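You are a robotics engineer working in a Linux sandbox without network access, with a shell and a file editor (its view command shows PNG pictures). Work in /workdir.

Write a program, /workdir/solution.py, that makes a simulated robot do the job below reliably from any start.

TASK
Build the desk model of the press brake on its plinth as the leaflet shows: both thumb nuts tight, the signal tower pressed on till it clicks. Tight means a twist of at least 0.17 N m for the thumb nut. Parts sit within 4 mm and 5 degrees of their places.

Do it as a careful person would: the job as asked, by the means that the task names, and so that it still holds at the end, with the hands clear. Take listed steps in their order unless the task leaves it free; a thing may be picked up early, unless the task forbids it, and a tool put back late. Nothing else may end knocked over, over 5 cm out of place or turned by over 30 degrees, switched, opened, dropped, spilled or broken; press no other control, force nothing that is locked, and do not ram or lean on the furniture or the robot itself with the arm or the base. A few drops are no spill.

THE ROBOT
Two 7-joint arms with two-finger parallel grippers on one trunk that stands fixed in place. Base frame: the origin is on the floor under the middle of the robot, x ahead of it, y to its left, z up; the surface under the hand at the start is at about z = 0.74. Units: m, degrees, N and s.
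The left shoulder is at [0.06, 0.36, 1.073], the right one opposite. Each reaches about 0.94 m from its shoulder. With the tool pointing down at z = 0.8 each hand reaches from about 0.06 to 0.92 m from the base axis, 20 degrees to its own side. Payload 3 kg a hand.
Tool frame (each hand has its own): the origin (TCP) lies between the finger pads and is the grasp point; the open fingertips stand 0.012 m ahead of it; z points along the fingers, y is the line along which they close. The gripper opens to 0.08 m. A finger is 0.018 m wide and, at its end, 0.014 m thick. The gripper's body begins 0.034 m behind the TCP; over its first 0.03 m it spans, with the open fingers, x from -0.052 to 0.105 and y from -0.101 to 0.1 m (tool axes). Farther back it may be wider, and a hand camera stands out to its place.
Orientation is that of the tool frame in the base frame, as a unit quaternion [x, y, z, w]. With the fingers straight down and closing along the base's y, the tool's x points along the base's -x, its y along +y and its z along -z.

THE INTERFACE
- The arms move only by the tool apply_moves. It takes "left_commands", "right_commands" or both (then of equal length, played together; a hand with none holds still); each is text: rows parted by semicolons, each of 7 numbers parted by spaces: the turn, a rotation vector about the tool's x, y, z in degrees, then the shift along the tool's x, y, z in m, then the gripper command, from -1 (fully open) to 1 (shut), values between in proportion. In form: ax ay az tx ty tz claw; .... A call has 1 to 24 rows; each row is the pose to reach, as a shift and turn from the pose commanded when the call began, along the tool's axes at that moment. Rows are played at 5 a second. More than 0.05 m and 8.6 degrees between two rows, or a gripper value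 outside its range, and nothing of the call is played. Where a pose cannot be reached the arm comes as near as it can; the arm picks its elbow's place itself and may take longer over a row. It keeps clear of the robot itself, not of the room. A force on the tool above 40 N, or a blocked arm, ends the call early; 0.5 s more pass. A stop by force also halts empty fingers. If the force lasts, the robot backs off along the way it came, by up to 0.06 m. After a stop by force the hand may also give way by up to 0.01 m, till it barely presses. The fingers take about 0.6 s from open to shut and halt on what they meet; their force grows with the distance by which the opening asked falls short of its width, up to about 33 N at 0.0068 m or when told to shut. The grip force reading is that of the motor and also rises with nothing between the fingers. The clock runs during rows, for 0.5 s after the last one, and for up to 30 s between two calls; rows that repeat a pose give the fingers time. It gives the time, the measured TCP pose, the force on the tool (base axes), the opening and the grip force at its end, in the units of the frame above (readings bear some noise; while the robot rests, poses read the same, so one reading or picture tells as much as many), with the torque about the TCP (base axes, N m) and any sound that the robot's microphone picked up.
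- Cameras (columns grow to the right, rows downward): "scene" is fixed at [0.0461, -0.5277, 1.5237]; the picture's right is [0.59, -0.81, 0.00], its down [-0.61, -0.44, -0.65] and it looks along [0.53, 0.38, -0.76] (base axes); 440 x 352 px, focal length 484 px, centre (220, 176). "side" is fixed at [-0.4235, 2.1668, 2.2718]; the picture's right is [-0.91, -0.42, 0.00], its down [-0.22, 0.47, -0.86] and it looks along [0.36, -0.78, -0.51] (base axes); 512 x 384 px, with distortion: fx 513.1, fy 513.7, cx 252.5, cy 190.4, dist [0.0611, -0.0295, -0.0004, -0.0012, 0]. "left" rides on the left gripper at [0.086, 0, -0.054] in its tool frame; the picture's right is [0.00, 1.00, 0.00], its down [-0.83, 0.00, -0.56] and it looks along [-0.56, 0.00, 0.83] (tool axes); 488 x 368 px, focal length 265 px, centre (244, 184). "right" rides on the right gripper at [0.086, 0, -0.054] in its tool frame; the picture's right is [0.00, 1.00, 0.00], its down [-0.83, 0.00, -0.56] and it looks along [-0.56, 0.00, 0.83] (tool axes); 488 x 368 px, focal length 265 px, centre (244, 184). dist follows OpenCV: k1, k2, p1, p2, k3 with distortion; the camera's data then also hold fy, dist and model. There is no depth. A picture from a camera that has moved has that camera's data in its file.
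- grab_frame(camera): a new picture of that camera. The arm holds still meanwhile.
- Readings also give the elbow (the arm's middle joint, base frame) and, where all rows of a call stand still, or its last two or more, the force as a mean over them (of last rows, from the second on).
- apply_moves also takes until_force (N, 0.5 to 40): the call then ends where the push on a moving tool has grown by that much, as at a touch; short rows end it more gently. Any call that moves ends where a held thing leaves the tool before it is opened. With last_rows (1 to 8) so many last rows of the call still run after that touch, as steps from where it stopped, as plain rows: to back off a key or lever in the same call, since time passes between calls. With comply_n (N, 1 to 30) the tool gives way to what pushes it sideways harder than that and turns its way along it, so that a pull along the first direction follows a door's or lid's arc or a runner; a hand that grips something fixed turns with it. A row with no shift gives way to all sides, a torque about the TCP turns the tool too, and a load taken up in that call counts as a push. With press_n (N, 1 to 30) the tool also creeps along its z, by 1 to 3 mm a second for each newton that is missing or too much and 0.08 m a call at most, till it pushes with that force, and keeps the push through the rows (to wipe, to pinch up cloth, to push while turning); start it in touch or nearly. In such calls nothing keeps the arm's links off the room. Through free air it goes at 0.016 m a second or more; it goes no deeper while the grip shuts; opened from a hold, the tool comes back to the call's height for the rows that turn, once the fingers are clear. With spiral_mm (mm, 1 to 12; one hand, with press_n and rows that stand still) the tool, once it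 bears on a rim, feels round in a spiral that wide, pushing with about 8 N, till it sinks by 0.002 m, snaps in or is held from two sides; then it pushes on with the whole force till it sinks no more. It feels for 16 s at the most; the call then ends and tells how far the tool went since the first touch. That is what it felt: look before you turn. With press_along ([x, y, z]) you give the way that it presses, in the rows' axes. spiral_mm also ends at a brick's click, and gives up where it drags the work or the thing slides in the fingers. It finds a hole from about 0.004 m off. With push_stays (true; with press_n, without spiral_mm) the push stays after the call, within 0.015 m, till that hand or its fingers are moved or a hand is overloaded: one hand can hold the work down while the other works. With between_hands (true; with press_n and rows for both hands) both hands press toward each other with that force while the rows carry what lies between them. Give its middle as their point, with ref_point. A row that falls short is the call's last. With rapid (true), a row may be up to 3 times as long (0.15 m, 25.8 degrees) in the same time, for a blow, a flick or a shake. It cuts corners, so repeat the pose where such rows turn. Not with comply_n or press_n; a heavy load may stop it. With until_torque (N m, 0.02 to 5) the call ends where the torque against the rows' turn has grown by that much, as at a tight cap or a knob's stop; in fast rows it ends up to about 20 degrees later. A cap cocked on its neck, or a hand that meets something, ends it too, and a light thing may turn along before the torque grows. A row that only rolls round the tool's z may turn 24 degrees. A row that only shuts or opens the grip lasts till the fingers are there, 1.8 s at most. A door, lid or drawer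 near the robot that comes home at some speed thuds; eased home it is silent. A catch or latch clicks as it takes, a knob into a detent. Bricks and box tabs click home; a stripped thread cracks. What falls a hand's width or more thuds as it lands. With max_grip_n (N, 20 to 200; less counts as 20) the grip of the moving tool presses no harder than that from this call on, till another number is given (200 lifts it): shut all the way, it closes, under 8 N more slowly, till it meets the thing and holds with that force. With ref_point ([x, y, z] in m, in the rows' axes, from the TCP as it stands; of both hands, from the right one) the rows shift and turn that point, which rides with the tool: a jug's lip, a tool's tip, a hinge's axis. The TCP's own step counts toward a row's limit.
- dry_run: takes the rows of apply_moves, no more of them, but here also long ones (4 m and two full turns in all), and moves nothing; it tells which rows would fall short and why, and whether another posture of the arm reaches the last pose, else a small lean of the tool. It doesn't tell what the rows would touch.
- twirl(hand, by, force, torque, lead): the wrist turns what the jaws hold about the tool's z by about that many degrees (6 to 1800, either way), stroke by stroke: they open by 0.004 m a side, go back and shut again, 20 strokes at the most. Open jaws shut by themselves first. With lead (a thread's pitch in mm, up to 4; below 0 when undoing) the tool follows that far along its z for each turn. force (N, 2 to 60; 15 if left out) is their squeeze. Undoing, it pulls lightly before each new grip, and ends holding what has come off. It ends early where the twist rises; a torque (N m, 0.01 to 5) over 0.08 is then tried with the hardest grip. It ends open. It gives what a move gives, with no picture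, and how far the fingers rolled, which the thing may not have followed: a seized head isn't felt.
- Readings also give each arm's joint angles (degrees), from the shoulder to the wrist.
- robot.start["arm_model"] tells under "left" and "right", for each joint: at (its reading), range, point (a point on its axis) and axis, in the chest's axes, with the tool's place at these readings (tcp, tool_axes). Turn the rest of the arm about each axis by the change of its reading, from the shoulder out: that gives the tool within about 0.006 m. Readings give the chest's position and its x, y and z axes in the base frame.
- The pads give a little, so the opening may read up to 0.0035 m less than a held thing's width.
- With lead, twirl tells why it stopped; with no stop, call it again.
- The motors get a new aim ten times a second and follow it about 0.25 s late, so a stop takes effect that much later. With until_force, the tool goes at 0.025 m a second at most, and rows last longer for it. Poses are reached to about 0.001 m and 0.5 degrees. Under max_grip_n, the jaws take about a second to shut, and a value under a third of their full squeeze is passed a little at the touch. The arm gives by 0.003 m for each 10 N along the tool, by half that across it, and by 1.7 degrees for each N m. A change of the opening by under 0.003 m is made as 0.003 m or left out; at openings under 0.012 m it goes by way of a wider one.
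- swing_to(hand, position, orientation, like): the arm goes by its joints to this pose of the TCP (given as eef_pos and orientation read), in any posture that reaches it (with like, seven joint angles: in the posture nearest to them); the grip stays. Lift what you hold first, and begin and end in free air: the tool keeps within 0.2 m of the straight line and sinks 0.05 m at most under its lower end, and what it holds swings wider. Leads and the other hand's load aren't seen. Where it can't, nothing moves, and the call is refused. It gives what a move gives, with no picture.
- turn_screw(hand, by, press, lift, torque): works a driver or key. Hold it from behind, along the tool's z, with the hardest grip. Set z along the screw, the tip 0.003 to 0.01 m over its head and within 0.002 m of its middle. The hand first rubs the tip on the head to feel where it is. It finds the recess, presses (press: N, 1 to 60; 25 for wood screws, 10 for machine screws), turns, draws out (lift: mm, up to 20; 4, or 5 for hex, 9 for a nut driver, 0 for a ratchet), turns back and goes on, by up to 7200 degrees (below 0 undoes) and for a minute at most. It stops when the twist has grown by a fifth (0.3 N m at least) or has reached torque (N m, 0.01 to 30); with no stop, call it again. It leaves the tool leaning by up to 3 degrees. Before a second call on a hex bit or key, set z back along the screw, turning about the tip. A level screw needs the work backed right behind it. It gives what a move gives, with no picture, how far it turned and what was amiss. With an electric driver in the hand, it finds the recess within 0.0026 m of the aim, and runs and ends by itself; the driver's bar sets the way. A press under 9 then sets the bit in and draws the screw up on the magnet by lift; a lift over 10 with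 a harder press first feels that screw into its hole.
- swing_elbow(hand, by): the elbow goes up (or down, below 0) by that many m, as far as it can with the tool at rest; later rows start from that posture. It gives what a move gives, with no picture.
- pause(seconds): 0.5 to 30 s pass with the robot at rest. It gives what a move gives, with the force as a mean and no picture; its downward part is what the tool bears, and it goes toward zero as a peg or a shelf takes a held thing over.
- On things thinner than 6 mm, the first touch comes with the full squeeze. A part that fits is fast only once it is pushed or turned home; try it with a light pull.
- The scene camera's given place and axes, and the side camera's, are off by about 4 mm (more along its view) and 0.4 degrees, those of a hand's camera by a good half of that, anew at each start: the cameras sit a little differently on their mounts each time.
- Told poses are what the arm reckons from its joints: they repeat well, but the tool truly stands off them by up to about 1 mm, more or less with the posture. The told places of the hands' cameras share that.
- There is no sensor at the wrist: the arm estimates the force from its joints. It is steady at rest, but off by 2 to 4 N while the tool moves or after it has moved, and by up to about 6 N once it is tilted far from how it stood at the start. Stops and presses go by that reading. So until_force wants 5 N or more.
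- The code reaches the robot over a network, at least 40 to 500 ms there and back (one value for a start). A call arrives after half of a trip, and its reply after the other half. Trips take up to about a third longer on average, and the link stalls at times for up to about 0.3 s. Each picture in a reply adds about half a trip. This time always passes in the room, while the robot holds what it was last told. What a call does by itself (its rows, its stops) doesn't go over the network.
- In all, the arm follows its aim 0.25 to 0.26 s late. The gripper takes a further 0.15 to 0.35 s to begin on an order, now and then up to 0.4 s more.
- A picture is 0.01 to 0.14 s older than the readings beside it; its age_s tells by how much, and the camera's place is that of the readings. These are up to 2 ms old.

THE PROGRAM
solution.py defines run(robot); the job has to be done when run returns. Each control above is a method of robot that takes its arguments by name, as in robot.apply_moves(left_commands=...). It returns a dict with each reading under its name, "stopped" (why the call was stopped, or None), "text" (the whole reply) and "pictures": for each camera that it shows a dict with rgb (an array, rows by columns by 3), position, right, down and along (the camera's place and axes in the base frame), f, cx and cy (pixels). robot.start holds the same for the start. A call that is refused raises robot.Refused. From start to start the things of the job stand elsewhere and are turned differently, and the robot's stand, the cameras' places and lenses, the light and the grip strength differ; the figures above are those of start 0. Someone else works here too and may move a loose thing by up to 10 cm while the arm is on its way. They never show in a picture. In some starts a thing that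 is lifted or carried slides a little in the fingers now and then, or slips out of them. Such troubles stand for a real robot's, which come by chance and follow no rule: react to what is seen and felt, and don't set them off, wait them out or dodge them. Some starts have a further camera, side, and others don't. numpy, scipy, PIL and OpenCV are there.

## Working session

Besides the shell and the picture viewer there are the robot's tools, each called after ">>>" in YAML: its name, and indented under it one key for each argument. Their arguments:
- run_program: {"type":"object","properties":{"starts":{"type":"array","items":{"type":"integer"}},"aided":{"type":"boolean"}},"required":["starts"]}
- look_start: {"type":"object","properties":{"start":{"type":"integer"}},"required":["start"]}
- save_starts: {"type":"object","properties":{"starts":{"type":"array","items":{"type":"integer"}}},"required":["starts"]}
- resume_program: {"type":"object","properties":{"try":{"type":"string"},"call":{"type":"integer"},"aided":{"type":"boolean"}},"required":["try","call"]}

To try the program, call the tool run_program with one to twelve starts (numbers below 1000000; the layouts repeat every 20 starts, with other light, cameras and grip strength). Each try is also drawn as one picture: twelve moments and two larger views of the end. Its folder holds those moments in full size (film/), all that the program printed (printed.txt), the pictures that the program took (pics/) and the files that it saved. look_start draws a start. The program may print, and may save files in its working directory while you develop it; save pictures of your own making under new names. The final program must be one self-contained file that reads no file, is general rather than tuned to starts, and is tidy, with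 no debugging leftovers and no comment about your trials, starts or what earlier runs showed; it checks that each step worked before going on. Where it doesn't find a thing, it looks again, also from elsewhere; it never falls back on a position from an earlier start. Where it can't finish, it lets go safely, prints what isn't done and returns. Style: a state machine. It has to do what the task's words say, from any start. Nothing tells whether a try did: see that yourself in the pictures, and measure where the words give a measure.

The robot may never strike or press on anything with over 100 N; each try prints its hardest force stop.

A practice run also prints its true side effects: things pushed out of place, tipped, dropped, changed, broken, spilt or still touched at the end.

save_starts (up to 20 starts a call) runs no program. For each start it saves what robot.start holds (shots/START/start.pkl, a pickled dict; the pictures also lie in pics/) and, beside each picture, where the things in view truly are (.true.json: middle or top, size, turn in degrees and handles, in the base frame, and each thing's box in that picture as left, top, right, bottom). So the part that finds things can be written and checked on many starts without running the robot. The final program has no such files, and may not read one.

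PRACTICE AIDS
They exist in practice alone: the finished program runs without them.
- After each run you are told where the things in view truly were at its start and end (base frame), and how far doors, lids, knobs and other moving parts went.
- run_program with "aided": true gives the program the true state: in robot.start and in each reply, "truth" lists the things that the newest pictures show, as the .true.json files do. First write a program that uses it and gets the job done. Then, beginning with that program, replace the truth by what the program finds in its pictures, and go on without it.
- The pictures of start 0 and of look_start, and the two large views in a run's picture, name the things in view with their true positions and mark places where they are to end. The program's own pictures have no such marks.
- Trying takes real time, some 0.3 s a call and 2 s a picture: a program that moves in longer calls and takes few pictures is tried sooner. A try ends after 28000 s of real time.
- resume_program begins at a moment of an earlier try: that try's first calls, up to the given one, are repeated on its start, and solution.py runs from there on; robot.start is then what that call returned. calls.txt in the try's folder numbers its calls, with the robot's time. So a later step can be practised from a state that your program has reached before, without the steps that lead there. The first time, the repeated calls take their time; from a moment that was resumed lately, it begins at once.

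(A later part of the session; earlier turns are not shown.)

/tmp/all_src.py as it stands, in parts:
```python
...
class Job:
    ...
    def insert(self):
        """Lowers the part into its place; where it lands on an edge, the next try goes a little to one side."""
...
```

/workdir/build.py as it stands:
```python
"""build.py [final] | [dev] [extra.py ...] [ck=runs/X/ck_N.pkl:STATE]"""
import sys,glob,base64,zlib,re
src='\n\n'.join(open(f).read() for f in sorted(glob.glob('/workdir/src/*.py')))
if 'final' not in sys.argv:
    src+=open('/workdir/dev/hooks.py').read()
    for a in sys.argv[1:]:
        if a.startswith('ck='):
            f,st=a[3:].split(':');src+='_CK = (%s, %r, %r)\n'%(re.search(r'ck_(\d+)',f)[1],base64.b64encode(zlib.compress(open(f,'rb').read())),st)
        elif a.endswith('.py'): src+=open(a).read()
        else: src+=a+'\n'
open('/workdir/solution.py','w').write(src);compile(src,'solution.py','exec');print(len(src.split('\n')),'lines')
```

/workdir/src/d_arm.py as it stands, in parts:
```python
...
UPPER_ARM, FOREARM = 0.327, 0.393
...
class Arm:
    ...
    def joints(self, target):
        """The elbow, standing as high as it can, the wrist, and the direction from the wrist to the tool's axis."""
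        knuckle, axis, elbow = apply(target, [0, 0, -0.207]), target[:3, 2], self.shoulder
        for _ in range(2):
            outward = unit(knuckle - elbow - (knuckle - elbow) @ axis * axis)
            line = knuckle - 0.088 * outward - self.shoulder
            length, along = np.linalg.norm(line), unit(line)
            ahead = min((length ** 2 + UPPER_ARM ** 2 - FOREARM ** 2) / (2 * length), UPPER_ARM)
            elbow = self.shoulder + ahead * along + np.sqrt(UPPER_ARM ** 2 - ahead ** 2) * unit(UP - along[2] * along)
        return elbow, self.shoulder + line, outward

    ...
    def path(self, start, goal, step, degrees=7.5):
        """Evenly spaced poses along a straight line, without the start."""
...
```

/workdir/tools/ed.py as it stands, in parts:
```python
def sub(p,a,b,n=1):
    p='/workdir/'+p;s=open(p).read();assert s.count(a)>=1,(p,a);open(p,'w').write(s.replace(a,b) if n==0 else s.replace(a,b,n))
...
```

```bash
cd /workdir && cat src/c_vision.py; cat tools/vw.py tools/fallplan.py tools/st.py
```

```text
# ---------------------------------------------------------------- seeing

COLOURS = ("wood", "grey", "light", "dark", "teal", "green", "red", "yellow", "cream")
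IN_ANY_LIGHT = {"light": "grey", "dark": "grey"}
EDGE_ANGLES = np.arange(0, 180, 15)


def fingers(opening):
    """The two fingers, a little oversize, in the tool's frame."""
    outline = np.array([(-1, 13), (15, 13), (15, -5), (27, -26), (27, -41), (9, -41), (9, -7), (-1, -7)])
    return [Prism("x", -11, 11, (outline + (opening / 2 / MM, 0)) * (side, 1)) for side in (1, -1)]


def hand(opening):
    return fingers(opening) + [block(*box) for box in HAND]


def colour_masks(image, woods):
    """Sorts the pixels by colour. The standard is the table's wood, whose shades in one camera gather in woods."""
    logs = np.log(cv2.GaussianBlur(image, (0, 0), 0.8) + 3)
    shades = np.dstack([logs[..., 0] - logs[..., 1], logs[..., 1] - logs[..., 2], logs[..., 1]])
    brown = (np.abs(shades[..., 0] - 0.25) < 0.15) & (np.abs(shades[..., 1] - 0.33) < 0.17)
    woods.append(np.median(shades[brown], 0) if brown.any() else (0.2, 0.3, 4.5))
    red, yellow, light = np.moveaxis(shades - (*np.median(woods, 0)[:2], woods[-1][2]), 2, 0)
    black = (np.abs(red + 0.1) < 0.22) & (np.abs(yellow + 0.25) < 0.18) & (light < -0.7)
    grey = (np.abs(red + 0.22) < 0.1) & (np.abs(yellow + 0.31) < 0.12) | black
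    masks = {"wood": (np.abs(red) < 0.07) & (np.abs(yellow) < 0.12),
             "grey": grey, "light": grey & (light > -0.6), "dark": grey & (light < -0.4),
             "teal": (red < -0.36) & (yellow < -0.2), "green": (red < -0.3) & (yellow > -0.2),
             "red": red > 0.38, "yellow": (yellow > 0.25) & (np.abs(red) < 0.38),
             "cream": (np.abs(red + 0.17) < 0.1) & (np.abs(yellow + 0.15) < 0.1)}
    return np.dstack([masks[colour] for colour in COLOURS])


def edge_strength(slope, brightness):
    contrast = (slope / (brightness + 40)) ** 2
    return contrast / (contrast + 0.05 ** 2)


def edge_maps(image):
    """For each direction, how near each pixel is to a strong edge that faces that way, from 0 to 255."""
    dx, dy = (cv2.Sobel(image, -1, *order, scale=1 / 8) for order in ((1, 0), (0, 1)))
    slope = np.sqrt((dx ** 2 + dy ** 2).sum(2))
    angle = np.arctan2(2 * (dx * dy).sum(2), (dx ** 2 - dy ** 2).sum(2)) / 2
    grid, across = np.float32(np.dstack(np.indices(slope.shape)[::-1])), np.dstack([np.cos(angle), np.sin(angle)])
    beside = np.maximum(*(cv2.remap(slope, grid + side * across, None, cv2.INTER_LINEAR) for side in (1, -1)))
    strength = np.uint8(255 * (slope >= beside) * edge_strength(slope, image.mean(2)))
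    sharp = strength[..., None] * (np.abs(wrap(np.degrees(angle)[..., None] - EDGE_ANGLES, 180)) < 22)
    return np.max([np.uint8(share * cv2.dilate(sharp, np.ones((size, size), np.uint8)))
                   for size, share in ((1, 1), (3, 0.75), (5, 0.45), (9, 0.28), (15, 0.16), (27, 0.08))], 0)


def in_sight(points, eye, solids):
    """Which of the points the eye sees past the solids (each a pose and its prisms)."""
    seen = np.ones(len(points), bool)
    for frame, prisms in solids:
        local, local_eye = apply(inverse(frame), points), apply(inverse(frame), eye)
        for prism in prisms:
            seen[seen] = ~prism.hides(local[seen], local_eye)
    return seen


class View:
    """A picture from a hand's camera."""

    def __init__(self, picture, arm, other):
        self.arm, self.focal = arm, picture["f"]
        self.centre = np.array([picture["cx"], picture["cy"]]) - 0.5
        axes = np.array([picture["right"], picture["down"], picture["along"]]).T
        self.told_camera = pose(picture["position"], Rotation.from_matrix(axes).as_matrix())
        self.hands = [(arm.pose, fingers(arm.read("opening"))), (other.pose, hand(other.read("opening")))]
        self.image = cv2.GaussianBlur(picture["rgb"].astype(np.float32), (0, 0), 0.6)
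        self.colours, self.edges = colour_masks(self.image, arm.woods), edge_maps(self.image)

    @property
    def camera(self):
        return pose(self.arm.bias) @ self.told_camera @ self.arm.mount

    def pixels(self, local):
        return self.centre + self.focal * local[..., :2] / np.maximum(local[..., 2:], 0.01)

    def project(self, points):
        return self.pixels(apply(inverse(self.camera), points))

    def sample(self, maps, layers, points, moves):
        """The value of each point's layer of the maps at its place in the picture, after each of the moves."""
        frames = inverse(self.camera) @ moves
        pixels = self.pixels(points @ frames[:, :3, :3].transpose(0, 2, 1) + frames[:, None, :3, 3]) + 0.5
        columns, rows = (np.clip(pixels[..., axis], 0, maps.shape[1 - axis] - 1).astype(int) for axis in (0, 1))
        return maps[rows, columns, layers]

    def shows(self, points, world):
        """Which of the points are in the picture, hidden neither by a thing nor by a hand."""
        seen = (np.abs(self.project(points) - self.centre) < self.centre - 3).all(1)
        seen[seen] = in_sight(points[seen], self.camera[:3, 3], self.solids(world))
        return seen

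    def solids(self, world):
        return self.hands + [(thing.pose, thing.kind.prisms) for thing in world if thing.pose is not None]

    def uncovered(self, world):
        """The pixels that show neither a known thing nor a finger."""
        mask = np.ones(self.image.shape[:2], np.uint8)
        for frame, prisms in self.solids(world):
            for prism in prisms:
                corners = self.project(apply(frame, prism.corners)).round().astype(np.int32)
                cv2.fillConvexPoly(mask, cv2.convexHull(corners), 0)
        return cv2.erode(mask, np.ones((5, 5), np.uint8)) > 0


class Outline:
    """The edges of some things that one view should show, and the edges that it does show near them."""

    def __init__(self, things, view, world):
        points, spans = [], []
        for thing in things:
            eye = apply(inverse(thing.pose), view.camera[:3, 3])
            for prism in thing.kind.prisms:
                middles, pieces = prism.edges(eye, 5 * np.linalg.norm(eye - thing.kind.middle) / view.focal)
                points.append(apply(thing.pose, middles))
                spans.append(pieces @ thing.pose[:3, :3].T)
        points, spans = np.vstack(points), np.vstack(spans)
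        seen = view.shows(points, world)
        self.view, self.points, self.pixels = view, points[seen], view.project(points[seen])
        self.along = (view.project(self.points + 0.1 * spans[seen]) - self.pixels) * 10
        self.across = unit(self.along)[:, ::-1] * (1, -1)
        self.weights = np.minimum(np.linalg.norm(self.along, axis=1) / 5, 2.5)

    def slopes(self, pivot):
        """By how many pixels each edge moves for a shift or turn of the things along the pivot's axes."""
        moved = [apply(pivot @ nudge(step) @ inverse(pivot), self.points) for step in np.eye(6) * 1e-5]
        return ((self.view.project(np.array(moved)) - self.pixels) * self.across).sum(2).T / 1e-5

    def nearest(self, reach):
        """For each piece, the distance (px) and the strength of the likeliest edge on a line across it."""
        steps = np.arange(-3, 3.1, 0.5)
        line = self.pixels[:, None] + steps[:, None] * self.across[:, None]
        profile = sum(cv2.remap(self.view.image, np.float32(line + part * self.along[:, None]), None,
                                cv2.INTER_CUBIC, borderMode=cv2.BORDER_REPLICATE) for part in (-0.3, 0, 0.3)) / 3
        slope = np.linalg.norm(profile[:, 2:] - profile[:, :-2], axis=2)
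        before, here, after = slope[:, :-2], slope[:, 1:-1], slope[:, 2:]
        peak = (here > before) & (here >= after)
        distances = steps[2:-2] + 0.25 * (after - before) / np.where(peak, 2 * here - before - after + 1e-6, np.inf)
        strengths = peak * edge_strength(here, profile[:, 2:-2].mean(2)) * np.exp(-2 * (distances / reach) ** 2)
        best = np.arange(len(strengths)), strengths.argmax(1)
        return distances[best], strengths[best]

    def scores(self, moves):
        """How much of the outline lies on the picture's edges after each of the moves."""
        some = slice(None, None, len(self.points) // 300 + 1)
        layers = np.round(np.degrees(np.arctan2(*self.across[some].T[::-1])) / EDGE_ANGLES[1]).astype(int)
        found = self.view.sample(self.view.edges, layers % len(EDGE_ANGLES), self.points[some], moves)
        return found @ self.weights[some] * some.step


class Skin:
    """The patches of some things' surface that one view should show, with their colours and areas (px)."""

    def __init__(self, things, view, world):
        points = np.vstack([apply(thing.pose, thing.kind.patches) for thing in things])
        normals = np.vstack([thing.kind.normals @ thing.pose[:3, :3].T for thing in things])
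        seen = view.shows(points, world)
        self.view, self.points = view, points[seen]
        self.colours = np.array([COLOURS.index(IN_ANY_LIGHT.get(colour, colour))
                                 for thing in things for colour in thing.kind.colours])[seen]
        self.areas = apparent_areas(self.points, normals[seen], view.camera[:3, 3]) * view.focal ** 2

    def scores(self, moves):
        """The area that has the right colour in the picture after each of the moves."""
        some = slice(None, None, len(self.points) // 150 + 1)
        found = self.view.sample(self.view.colours, self.colours[some], self.points[some], moves)
        return found @ self.areas[some] * self.areas.sum() / (self.areas[some].sum() + 1e-6)


def apparent_areas(points, normals, eye):
    return np.abs(((points - eye) * normals).sum(1)) / np.linalg.norm(points - eye, axis=1) ** 3


def right_colour(skins, moves):
    return sum(skin.scores(moves) for skin in skins) / (sum(skin.areas.sum() for skin in skins) + 5)


def outlines(things, views, world):
    return [outline for outline in (Outline(things, view, world) for view in views) if len(outline.points)]


def slack(x=0.0, y=0.0, z=0.0, roll=0.0, pitch=0.0, yaw=0.0):
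    """How far a thing may be from where it is believed to be, in mm and degrees along its own axes."""
    return np.r_[x * MM, y * MM, z * MM, np.radians([roll, pitch, yaw])]


def least_change(slopes, distances, weights, spread, so_far):
    """One least-squares step toward the picture's edges, drawn back to where the unknowns began."""
    scaled = slopes * spread
    normal = scaled.T @ (scaled * weights[:, None]) + np.eye(len(spread))
    return spread * np.linalg.solve(normal, scaled.T @ (weights * distances) - so_far / np.maximum(spread, 1e-9))


def evolve(merit, size=48, generations=24):
    """The six numbers from -1 to 1 of the greatest merit, by differential evolution."""
    dice = np.random.default_rng(0)
    herd = dice.uniform(-1, 1, (600, 6)) * np.linspace(0, 1, 600)[:, None] ** 0.5
    merits = merit(herd)
    fittest = np.argsort(-merits)[:size]
    herd, merits = herd[fittest], merits[fittest]
    for _ in range(generations):
        leaders = herd[dice.choice(np.argsort(-merits)[:size // 6], size)]
        young = np.clip(herd + 0.6 * (leaders - herd + dice.permutation(herd) - dice.permutation(herd)), -1, 1)
        young_merits = merit(young)
        better = young_merits > merits
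        herd[better], merits[better] = young[better], young_merits[better]
    return herd[merits.argmax()]


def align(things, views, world, bounds, pivot=None):
    """Moves the things as one body till they lie on what the pictures show.

    The bounds hold along the pivot's axes; without one, along those of the first thing.
    """
    pivot = things[0].pose if pivot is None else pivot
    first_poses = [thing.pose for thing in things]

    def moves(steps):
        return pivot @ nudge(steps) @ inverse(pivot)

    def move(step):
        for thing, first in zip(things, first_poses):
            thing.pose = moves(step) @ first

    def merit(shares):
        trials = moves(shares * bounds)
        return (sum(line.scores(trials) for line in lines) * (0.3 + right_colour(skins, trials))
                * (1 - 0.015 * (shares[:, bounds > 0] ** 2).sum(1)))

    lines, skins = outlines(things, views, world), [Skin(things, view, world) for view in views]
    found = evolve(merit) * bounds if lines else np.zeros(6)
    for reach in (2.0, 1.5, 1.5):
        move(found)
        lines = outlines(things, views, world)
        if lines:
            distances, strengths = np.hstack([line.nearest(reach) for line in lines])
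            found += least_change(np.vstack([line.slopes(pivot @ nudge(found)) for line in lines]), distances,
                                  strengths * np.concatenate([line.weights for line in lines]), bounds / 2, found)
    move(found)


def edge_match(things, views, world):
    """The share of the things' edges that the pictures bear out."""
    seen = outlines(things, views, world)
    return sum(line.weights @ line.nearest(2.0)[1] for line in seen) / (sum(line.weights.sum() for line in seen) + 3)


def colour_match(things, views, world):
    """The share of the things' surface that has the right colour in the pictures."""
    return right_colour([Skin(things, view, world) for view in views], np.eye(4)[None])[0]


def calibrate(arms, plinth, views, world):
    """Finds how each camera sits on its hand, and each arm's bias, from views of the plinth from all round."""
    first, sightings = plinth.pose, []
    for view in views:
        plinth.pose = first
        align([plinth], [view], world, slack(8, 8, 6, yaw=1))
        align([plinth], [view], world, slack(1, 1, 2, 1, 1, 0.5))
        if edge_match([plinth], [view], world) > 0.55:
            line = Outline([plinth], view, world)
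            distances, strengths = line.nearest(1.5)
            sightings.append((view, apply(inverse(plinth.pose), line.points),
                              line.pixels + line.across * distances[:, None],
                              line.across * np.sqrt(strengths * line.weights)[:, None]))
    spread = np.concatenate([slack(9, 9, yaw=3)] + [np.r_[slack(2, 2, 3, 0.3, 0.3, 0.3), [0.5 * MM] * 3]] * len(arms))

    def misfits(scaled):
        values = scaled * spread
        plinth.pose = first @ nudge(values)
        for arm, own in zip(arms, values[6:].reshape(-1, 9)):
            arm.mount, arm.bias = nudge(own), own[6:]
        return np.concatenate([scaled] + [((view.project(apply(plinth.pose, points)) - pixels) * across).sum(1)
                                          for view, points, pixels, across in sightings])

    misfits(least_squares(misfits, np.zeros(len(spread))).x)
    return all(sum(view.arm is arm for view, *_ in sightings) >= 5 for arm in arms)


class Chart:
    """What a set of views shows of the table, apart from the things that are known, as a map from above."""

    CELL, CORNER, SHAPE = 0.003, np.array([0.2, -0.81]), (300, 540)

    def __init__(self, views, world):
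        self.views = [(view, view.uncovered(world)) for view in views]
        self.places = self.CORNER + self.CELL * np.dstack(np.indices(self.SHAPE))
        self.layers = {}

    def layer(self, colour, height):
        """For each cell, the share of the views that show the colour at that height above it."""
        level = round(height / 0.006)
        if (colour, level) not in self.layers:
            votes = np.zeros((*self.SHAPE, 2), np.float32)
            for view, uncovered in self.views:
                plane = (inverse(view.camera) @ shift(*self.CORNER, TABLE_Z + level * 0.006))[:3, [1, 0, 3]]
                lens = np.array([[view.focal, 0, view.centre[0]], [0, view.focal, view.centre[1]], [0, 0, 1]])
                shown = view.colours[..., COLOURS.index(colour)] & uncovered
                votes += cv2.warpPerspective(np.float32(np.dstack([shown, uncovered])),
                                             lens @ plane * (self.CELL, self.CELL, 1), self.SHAPE[::-1],
                                             flags=cv2.INTER_LINEAR | cv2.WARP_INVERSE_MAP)
            self.layers[colour, level] = votes[..., 0] / (votes[..., 1] + 0.2)
        return self.layers[colour, level]

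    def presence(self, points, colours):
        """For each cell taken as the origin, the share of the points that are seen in their colours."""
        return sum(np.roll(self.layer(colour, point[2]), -np.round(point[:2] / self.CELL).astype(int), (0, 1))
                   for point, colour in zip(points, colours)) / len(points)

    def guesses(self, things, yaws, table, count=3):
        """The likeliest moves on the table for a group of things that stands at the base's origin."""
        points = np.vstack([apply(thing.pose, thing.kind.patches) for thing in things]) - TABLE_Z * UP
        colours = np.concatenate([thing.kind.colours for thing in things])
        areas = np.linalg.norm(np.vstack([thing.kind.normals for thing in things]), axis=1) * (points[:, 2] < 0.09)
        some = np.random.default_rng(0).choice(len(points), 70, p=areas / areas.sum())
        low, high = points.min(0) / MM - 9, points.max(0) / MM + 9
        border = block(low[0], high[0], low[1], high[1], 0, 1)
        around = border.lift(border.rim((high - low)[:2].sum() * MM / 14)[0], 0)
        scores = np.array([self.presence(apply(turn("z", yaw), points[some]), colours[some])
                           * (0.2 + self.presence(apply(turn("z", yaw), around), ["wood"] * len(around)))
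                           for yaw in yaws])
        best = scores.max(0) * ((self.places > table[0] + 0.01) & (self.places < table[1] - 0.04)).all(2)
        for _ in range(count):
            cell = np.unravel_index(best.argmax(), self.SHAPE)
            if best[cell] > 0.05:
                yield shift(*self.places[cell]) @ turn("z", yaws[scores[:, cell[0], cell[1]].argmax()])
            best[np.linalg.norm(self.places - self.places[cell], axis=2) < 0.025] = 0

    def table(self):
        """The least and the greatest x and y of the table's top."""
        wood = cv2.morphologyEx(np.uint8(self.layer("wood", 0) > 0.5), cv2.MORPH_OPEN, np.ones((9, 9), np.uint8))
        rows, columns = np.flatnonzero(wood.sum(1) > 40), np.flatnonzero(wood.sum(0) > 30)
        return self.places[rows[0], columns[0]], self.places[rows[-1], columns[-1]]
"""helpers to load the views of a dev run"""
import sys,io;sys.path[:0]=['/workdir/tools']
from data import *
import data as _d
class _U(pickle.Unpickler):
    def persistent_load(s,p): return None if p[0]=='robot' else vars(_d)[p[1]] if p[0]=='g' else vars(_d)[p[0]][p[1]]
def records(run):
    out={}
    with open(f'/workdir/runs/{run}/views.pkl','rb') as f:
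        while True:
            try:r=pickle.load(f)
            except EOFError:return out
            out[r['n']]=r
def _fix(j):
    for a in j.arms: vars(a).setdefault('woods',[])
    return j
def job_of(r): return _fix(_U(io.BytesIO(r['job'])).load())
def ck(run,n=None):
    fs=sorted(glob.glob(f'/workdir/runs/{run}/ck_*.pkl'),key=lambda f:int(f.split('_')[-1][:-4]))
    return _fix(_U(open(fs[0] if n is None else f'/workdir/runs/{run}/ck_{n}.pkl','rb')).load())
def view_of(r,job=None):
    own=job_of(r);i=r['side']=='right';v=View(r['pic'],own.arms[i],own.arms[1-i]);v.rgb=r['pic']['rgb'];v.truth=r['truth']
    if job:v.arm=job.arms[i]
    return v
def bright(v,scale=2):
    im=(255*np.clip(v.rgb/np.percentile(v.rgb,99.5),0,1)**.7).astype(np.uint8)
    return np.ascontiguousarray(cv2.resize(im,None,fx=scale,fy=scale,interpolation=cv2.INTER_CUBIC)[...,::-1])
if __name__=='__main__':
    R=records(sys.argv[1]);ims=[]
    for a in sys.argv[2:]:
        n=int(a.rstrip('o'));v=view_of(R[n]);sc=2 if len(sys.argv)<5 else 1
        if a.endswith('o'):
            B=job_of(R.get(n+1,R[n])).bench;ims.append(draw(v,[t for t in B.things if t.pose is not None],scale=sc,crop=False))
        else: ims.append(bright(v,sc))
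    k=2 if len(ims)<5 else 3
    while len(ims)%k and len(ims)>1: ims.append(ims[0]*0)
    cv2.imwrite('/workdir/view/v.png',np.vstack([np.hstack(ims[i:i+k]) for i in range(0,len(ims),k)]))
"""feasibility of plans for parts that fell near where they stood"""
import sys,time;sys.path[:0]=['/workdir/tools']
from realplan import *
def planner(B,s):
    rob=types.SimpleNamespace(start=pickle.load(open(f'shots/{s%20}/start.pkl','rb')));arms=[Arm(rob,'left'),Arm(rob,'right')];arms[1].other,arms[0].other=arms;return Planner(B,arms)
def show(pl):
    if not pl: return 'NONE'
    d='%s:%s(%.0f)'%(pl.purpose.name[:4],pl.arm.side[0],pl.cost)
    if pl.sequel:
        a,b=pl.goal@pl.grip,pl.goal@pl.sequel.grip
        d+=' t%.0f meet %.0f/%.0f %.0f/%.0f %s p%.0f'%(lean(pl.start@pl.reach@DOWN),lean(a@DOWN),pl.arm.twist(a),lean(b@DOWN),pl.arm.other.twist(b),pl.sequel.purpose.name[:4],lean(pl.sequel.grip@DOWN))
    return d
if __name__=='__main__':
  kinds=[globals()[k] for k in sys.argv[1].split(',')]
  for s in map(int,sys.argv[2:]):
    for kind in kinds:
        for fall in FALLS[kind]:
            B=real(run_of(s));P=planner(B,s);rng=np.random.default_rng(s+abs(fall[1]));part=[p for p in B.parts if p.kind is kind][0]
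            for p in B.parts[:B.parts.index(part)]: p.fitted=True;p.pose=B.plinth.pose@p.seat
            P.handy=set(B.parts)-{part};part.rack=None;m=part.middle;tree=cKDTree(B.obstacles(part)[:,:2])
            for r in np.arange(.01,.3,.002):
                part.pose=kind.on_table(shift(*(m[:2]+rng.normal(0,r,2)))@turn('z',rng.uniform(0,360))@turn(*fall)@pose(-kind.middle))
                if tree.query(part.cloud[:,:2])[0].min()>.01: break
            t=time.time();print(s,kind.name,fall,part.middle[:2],show(P.next_plan([part])),'%.0fs'%(time.time()-t),flush=True)
"""one line of states per run"""
import sys,glob,re
for d in sorted(glob.glob(f'/workdir/runs/{sys.argv[1]}*')):
    L=open(d+'/log.txt').read().split('\n');out=[]
    for l in L:
        m=re.match(r'([A-Z_]+) (.*)@',l)
        if m:
            if m[1]=='APPROACH':
                a=re.match(r'(\w+) (.*) (left|right) cost (\S+) pitch (\S+)',m[2]);out.append('| '+('' if a[1]=='FIT' else a[1]+'-')+a[2].split()[-1]+':'+a[3][0]+('/'+a[5] if a[5]!='0' else ''))
            else: out.append(m[1])
        elif 'REFUSED' in l: out.append('!refused')
        elif 'leant' in l: out.append('!leant')
        elif 'left the tool' in l or 'no longer' in l: out.append('!slip')
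        elif 'heard' in l: out.append('!'+re.search(r'heard: (\w+)',l)[1])
        elif 'force limit' in l or 'blocked' in l: out.append('!force')
    s=' '.join(out)+' '
    for p in('GRASP CARRY AIM INSERT RELEASE INSPECT CHOOSE','GRASP CARRY AIM INSERT START_THREAD TIGHTEN RELEASE INSPECT CHOOSE','GRASP CARRY AIM INSERT PRESS !snap INSPECT CHOOSE','GRASP CARRY AIM SET_DOWN CHOOSE','GRASP CARRY AIM SET_DOWN SEARCH CHOOSE'):
        s=re.sub(r'(\| \S+) '+p,r'\1',s)
    print(d.split('/')[-1],s.replace(' | ',', '))
```

```bash
cd /workdir && cat tools/ed.py && python - <<'E'
import sys;sys.path.insert(0,'tools')
from ed import *
sub('src/d_arm.py',"ahead = min((length ** 2 + UPPER_ARM ** 2 - FOREARM ** 2) / (2 * length), UPPER_ARM)","ahead = np.clip((length ** 2 + UPPER_ARM ** 2 - FOREARM ** 2) / (2 * length), -UPPER_ARM, UPPER_ARM)")
E
cat tools/mock.py | head -60; time python tools/mock.py 123 2>&1 | tail -5; python build.py
```

```text
def sub(p,a,b,n=1):
    p='/workdir/'+p;s=open(p).read();assert s.count(a)>=1,(p,a);open(p,'w').write(s.replace(a,b) if n==0 else s.replace(a,b,n))
def between(p,a,b,new):
    p='/workdir/'+p;s=open(p).read();i=s.index(a);j=s.index(b,i) if b else len(s);open(p,'w').write(s[:i]+new+s[j:])
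"""logic test: ideal robot, no pictures"""
import sys,time;sys.path[:0]=['/workdir/tools']
from realplan import *
import data as D
class Rob:
    class Refused(Exception): pass
    def __init__(s,n):
        s.start=pickle.load(open(f'shots/{n%20}/start.pkl','rb'));s.r={k:v for k,v in s.start.items() if k.startswith(('left','right'))};s.t=0;s.n=0;s.low=[]
    def swing_elbow(s,**k): return dict(s.r,stopped=None)
    def apply_moves(s,**k):
        side='left' if 'left_commands' in k else 'right';arm=s.job.arms[side=='right']
        rows=np.array([r.split() for r in k[side+'_commands'].split(';')],float);assert 1<=len(rows)<=24,len(rows)
        T=pose(s.r[side+'_eef_pos'],Rotation.from_quat(s.r[side+'_orientation']).as_matrix());prev=np.eye(4)
        for r in rows:
            P=nudge(np.r_[r[3:6],np.radians(r[:3])]);d,a=gap(prev,P);assert d<=.05 and a<=(24 if d<.001 and np.abs(r[:2]).max()<.01 else 8.6),(d,a);prev=P;assert -1<=r[6]<=1
        T=T@P;s.r[side+'_eef_pos']=T[:3,3];s.r[side+'_orientation']=Rotation.from_matrix(T[:3,:3]).as_quat();s.t+=len(rows)*.2+.8;s.n+=1
        o=(1-rows[-1,6])*.04;p=s.job.plan;s.r[side+'_opening']=max(o,p.width-.001) if p and p.arm is arm else o
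        s.r[side+'_elbow']=arm.joints(T)[0];x,y=T[:2,3]-arm.shoulder[:2]
        s.r[side+'_joint angles']=[0]*6+[arm.sign*(arm.twist(T)-np.degrees(np.arctan2(y,x)))]
        out=dict(s.r,stopped='the torque grew' if 'until_torque' in k else None)
        if 'press_n' in k: out['heard']='snap'
        return out
def mock(n,fail={}):
    B=real(run_of(n));r=Rob(n);j=Job(r);r.job=j;j.bench=j.planner.bench=B
    calls=Counter()
    def stub(name):
        def f(*a,**k): calls[name]+=1;return calls[name] not in fail.get(name,())
        setattr(B,name,f)
    for m in('recognise','locate_model','check_hold','find_at_seat','search'): stub(m)
    B.locate_seat=lambda part,v:B.plinth.pose@part.seat
    old=D.align;D.align=lambda *a,**k:None
    for a in j.arms:
        a.look=lambda:None;a.sweep(a.rest)
    route=j.planner.route;low=[]
    def r2(arm,goal,load=None):
        w=route(arm,goal,load)
        if w[1]>.2 and sys._getframe(1).f_code.co_name!='<genexpr>': low.append((sys._getframe(2).f_code.co_name,j.plan.part.kind.name,round(float(w[1]),1)))
        return w
    j.planner.route=r2
    t=time.time();j.run(State.CHOOSE);D.align=old;print(n,'sim %.0f calls %d cpu %.0f'%(r.t,r.n,time.time()-t),low,flush=True)
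if __name__=='__main__':
    for a in sys.argv[1:]:
        n,_,f=a.partition(':');mock(int(n),eval(f) if f else {})
The model is built.
123 sim 998 calls 350 cpu 27 []
1869 lines
real	0m27.441s
user	0m27.133s
sys	0m0.120s
```

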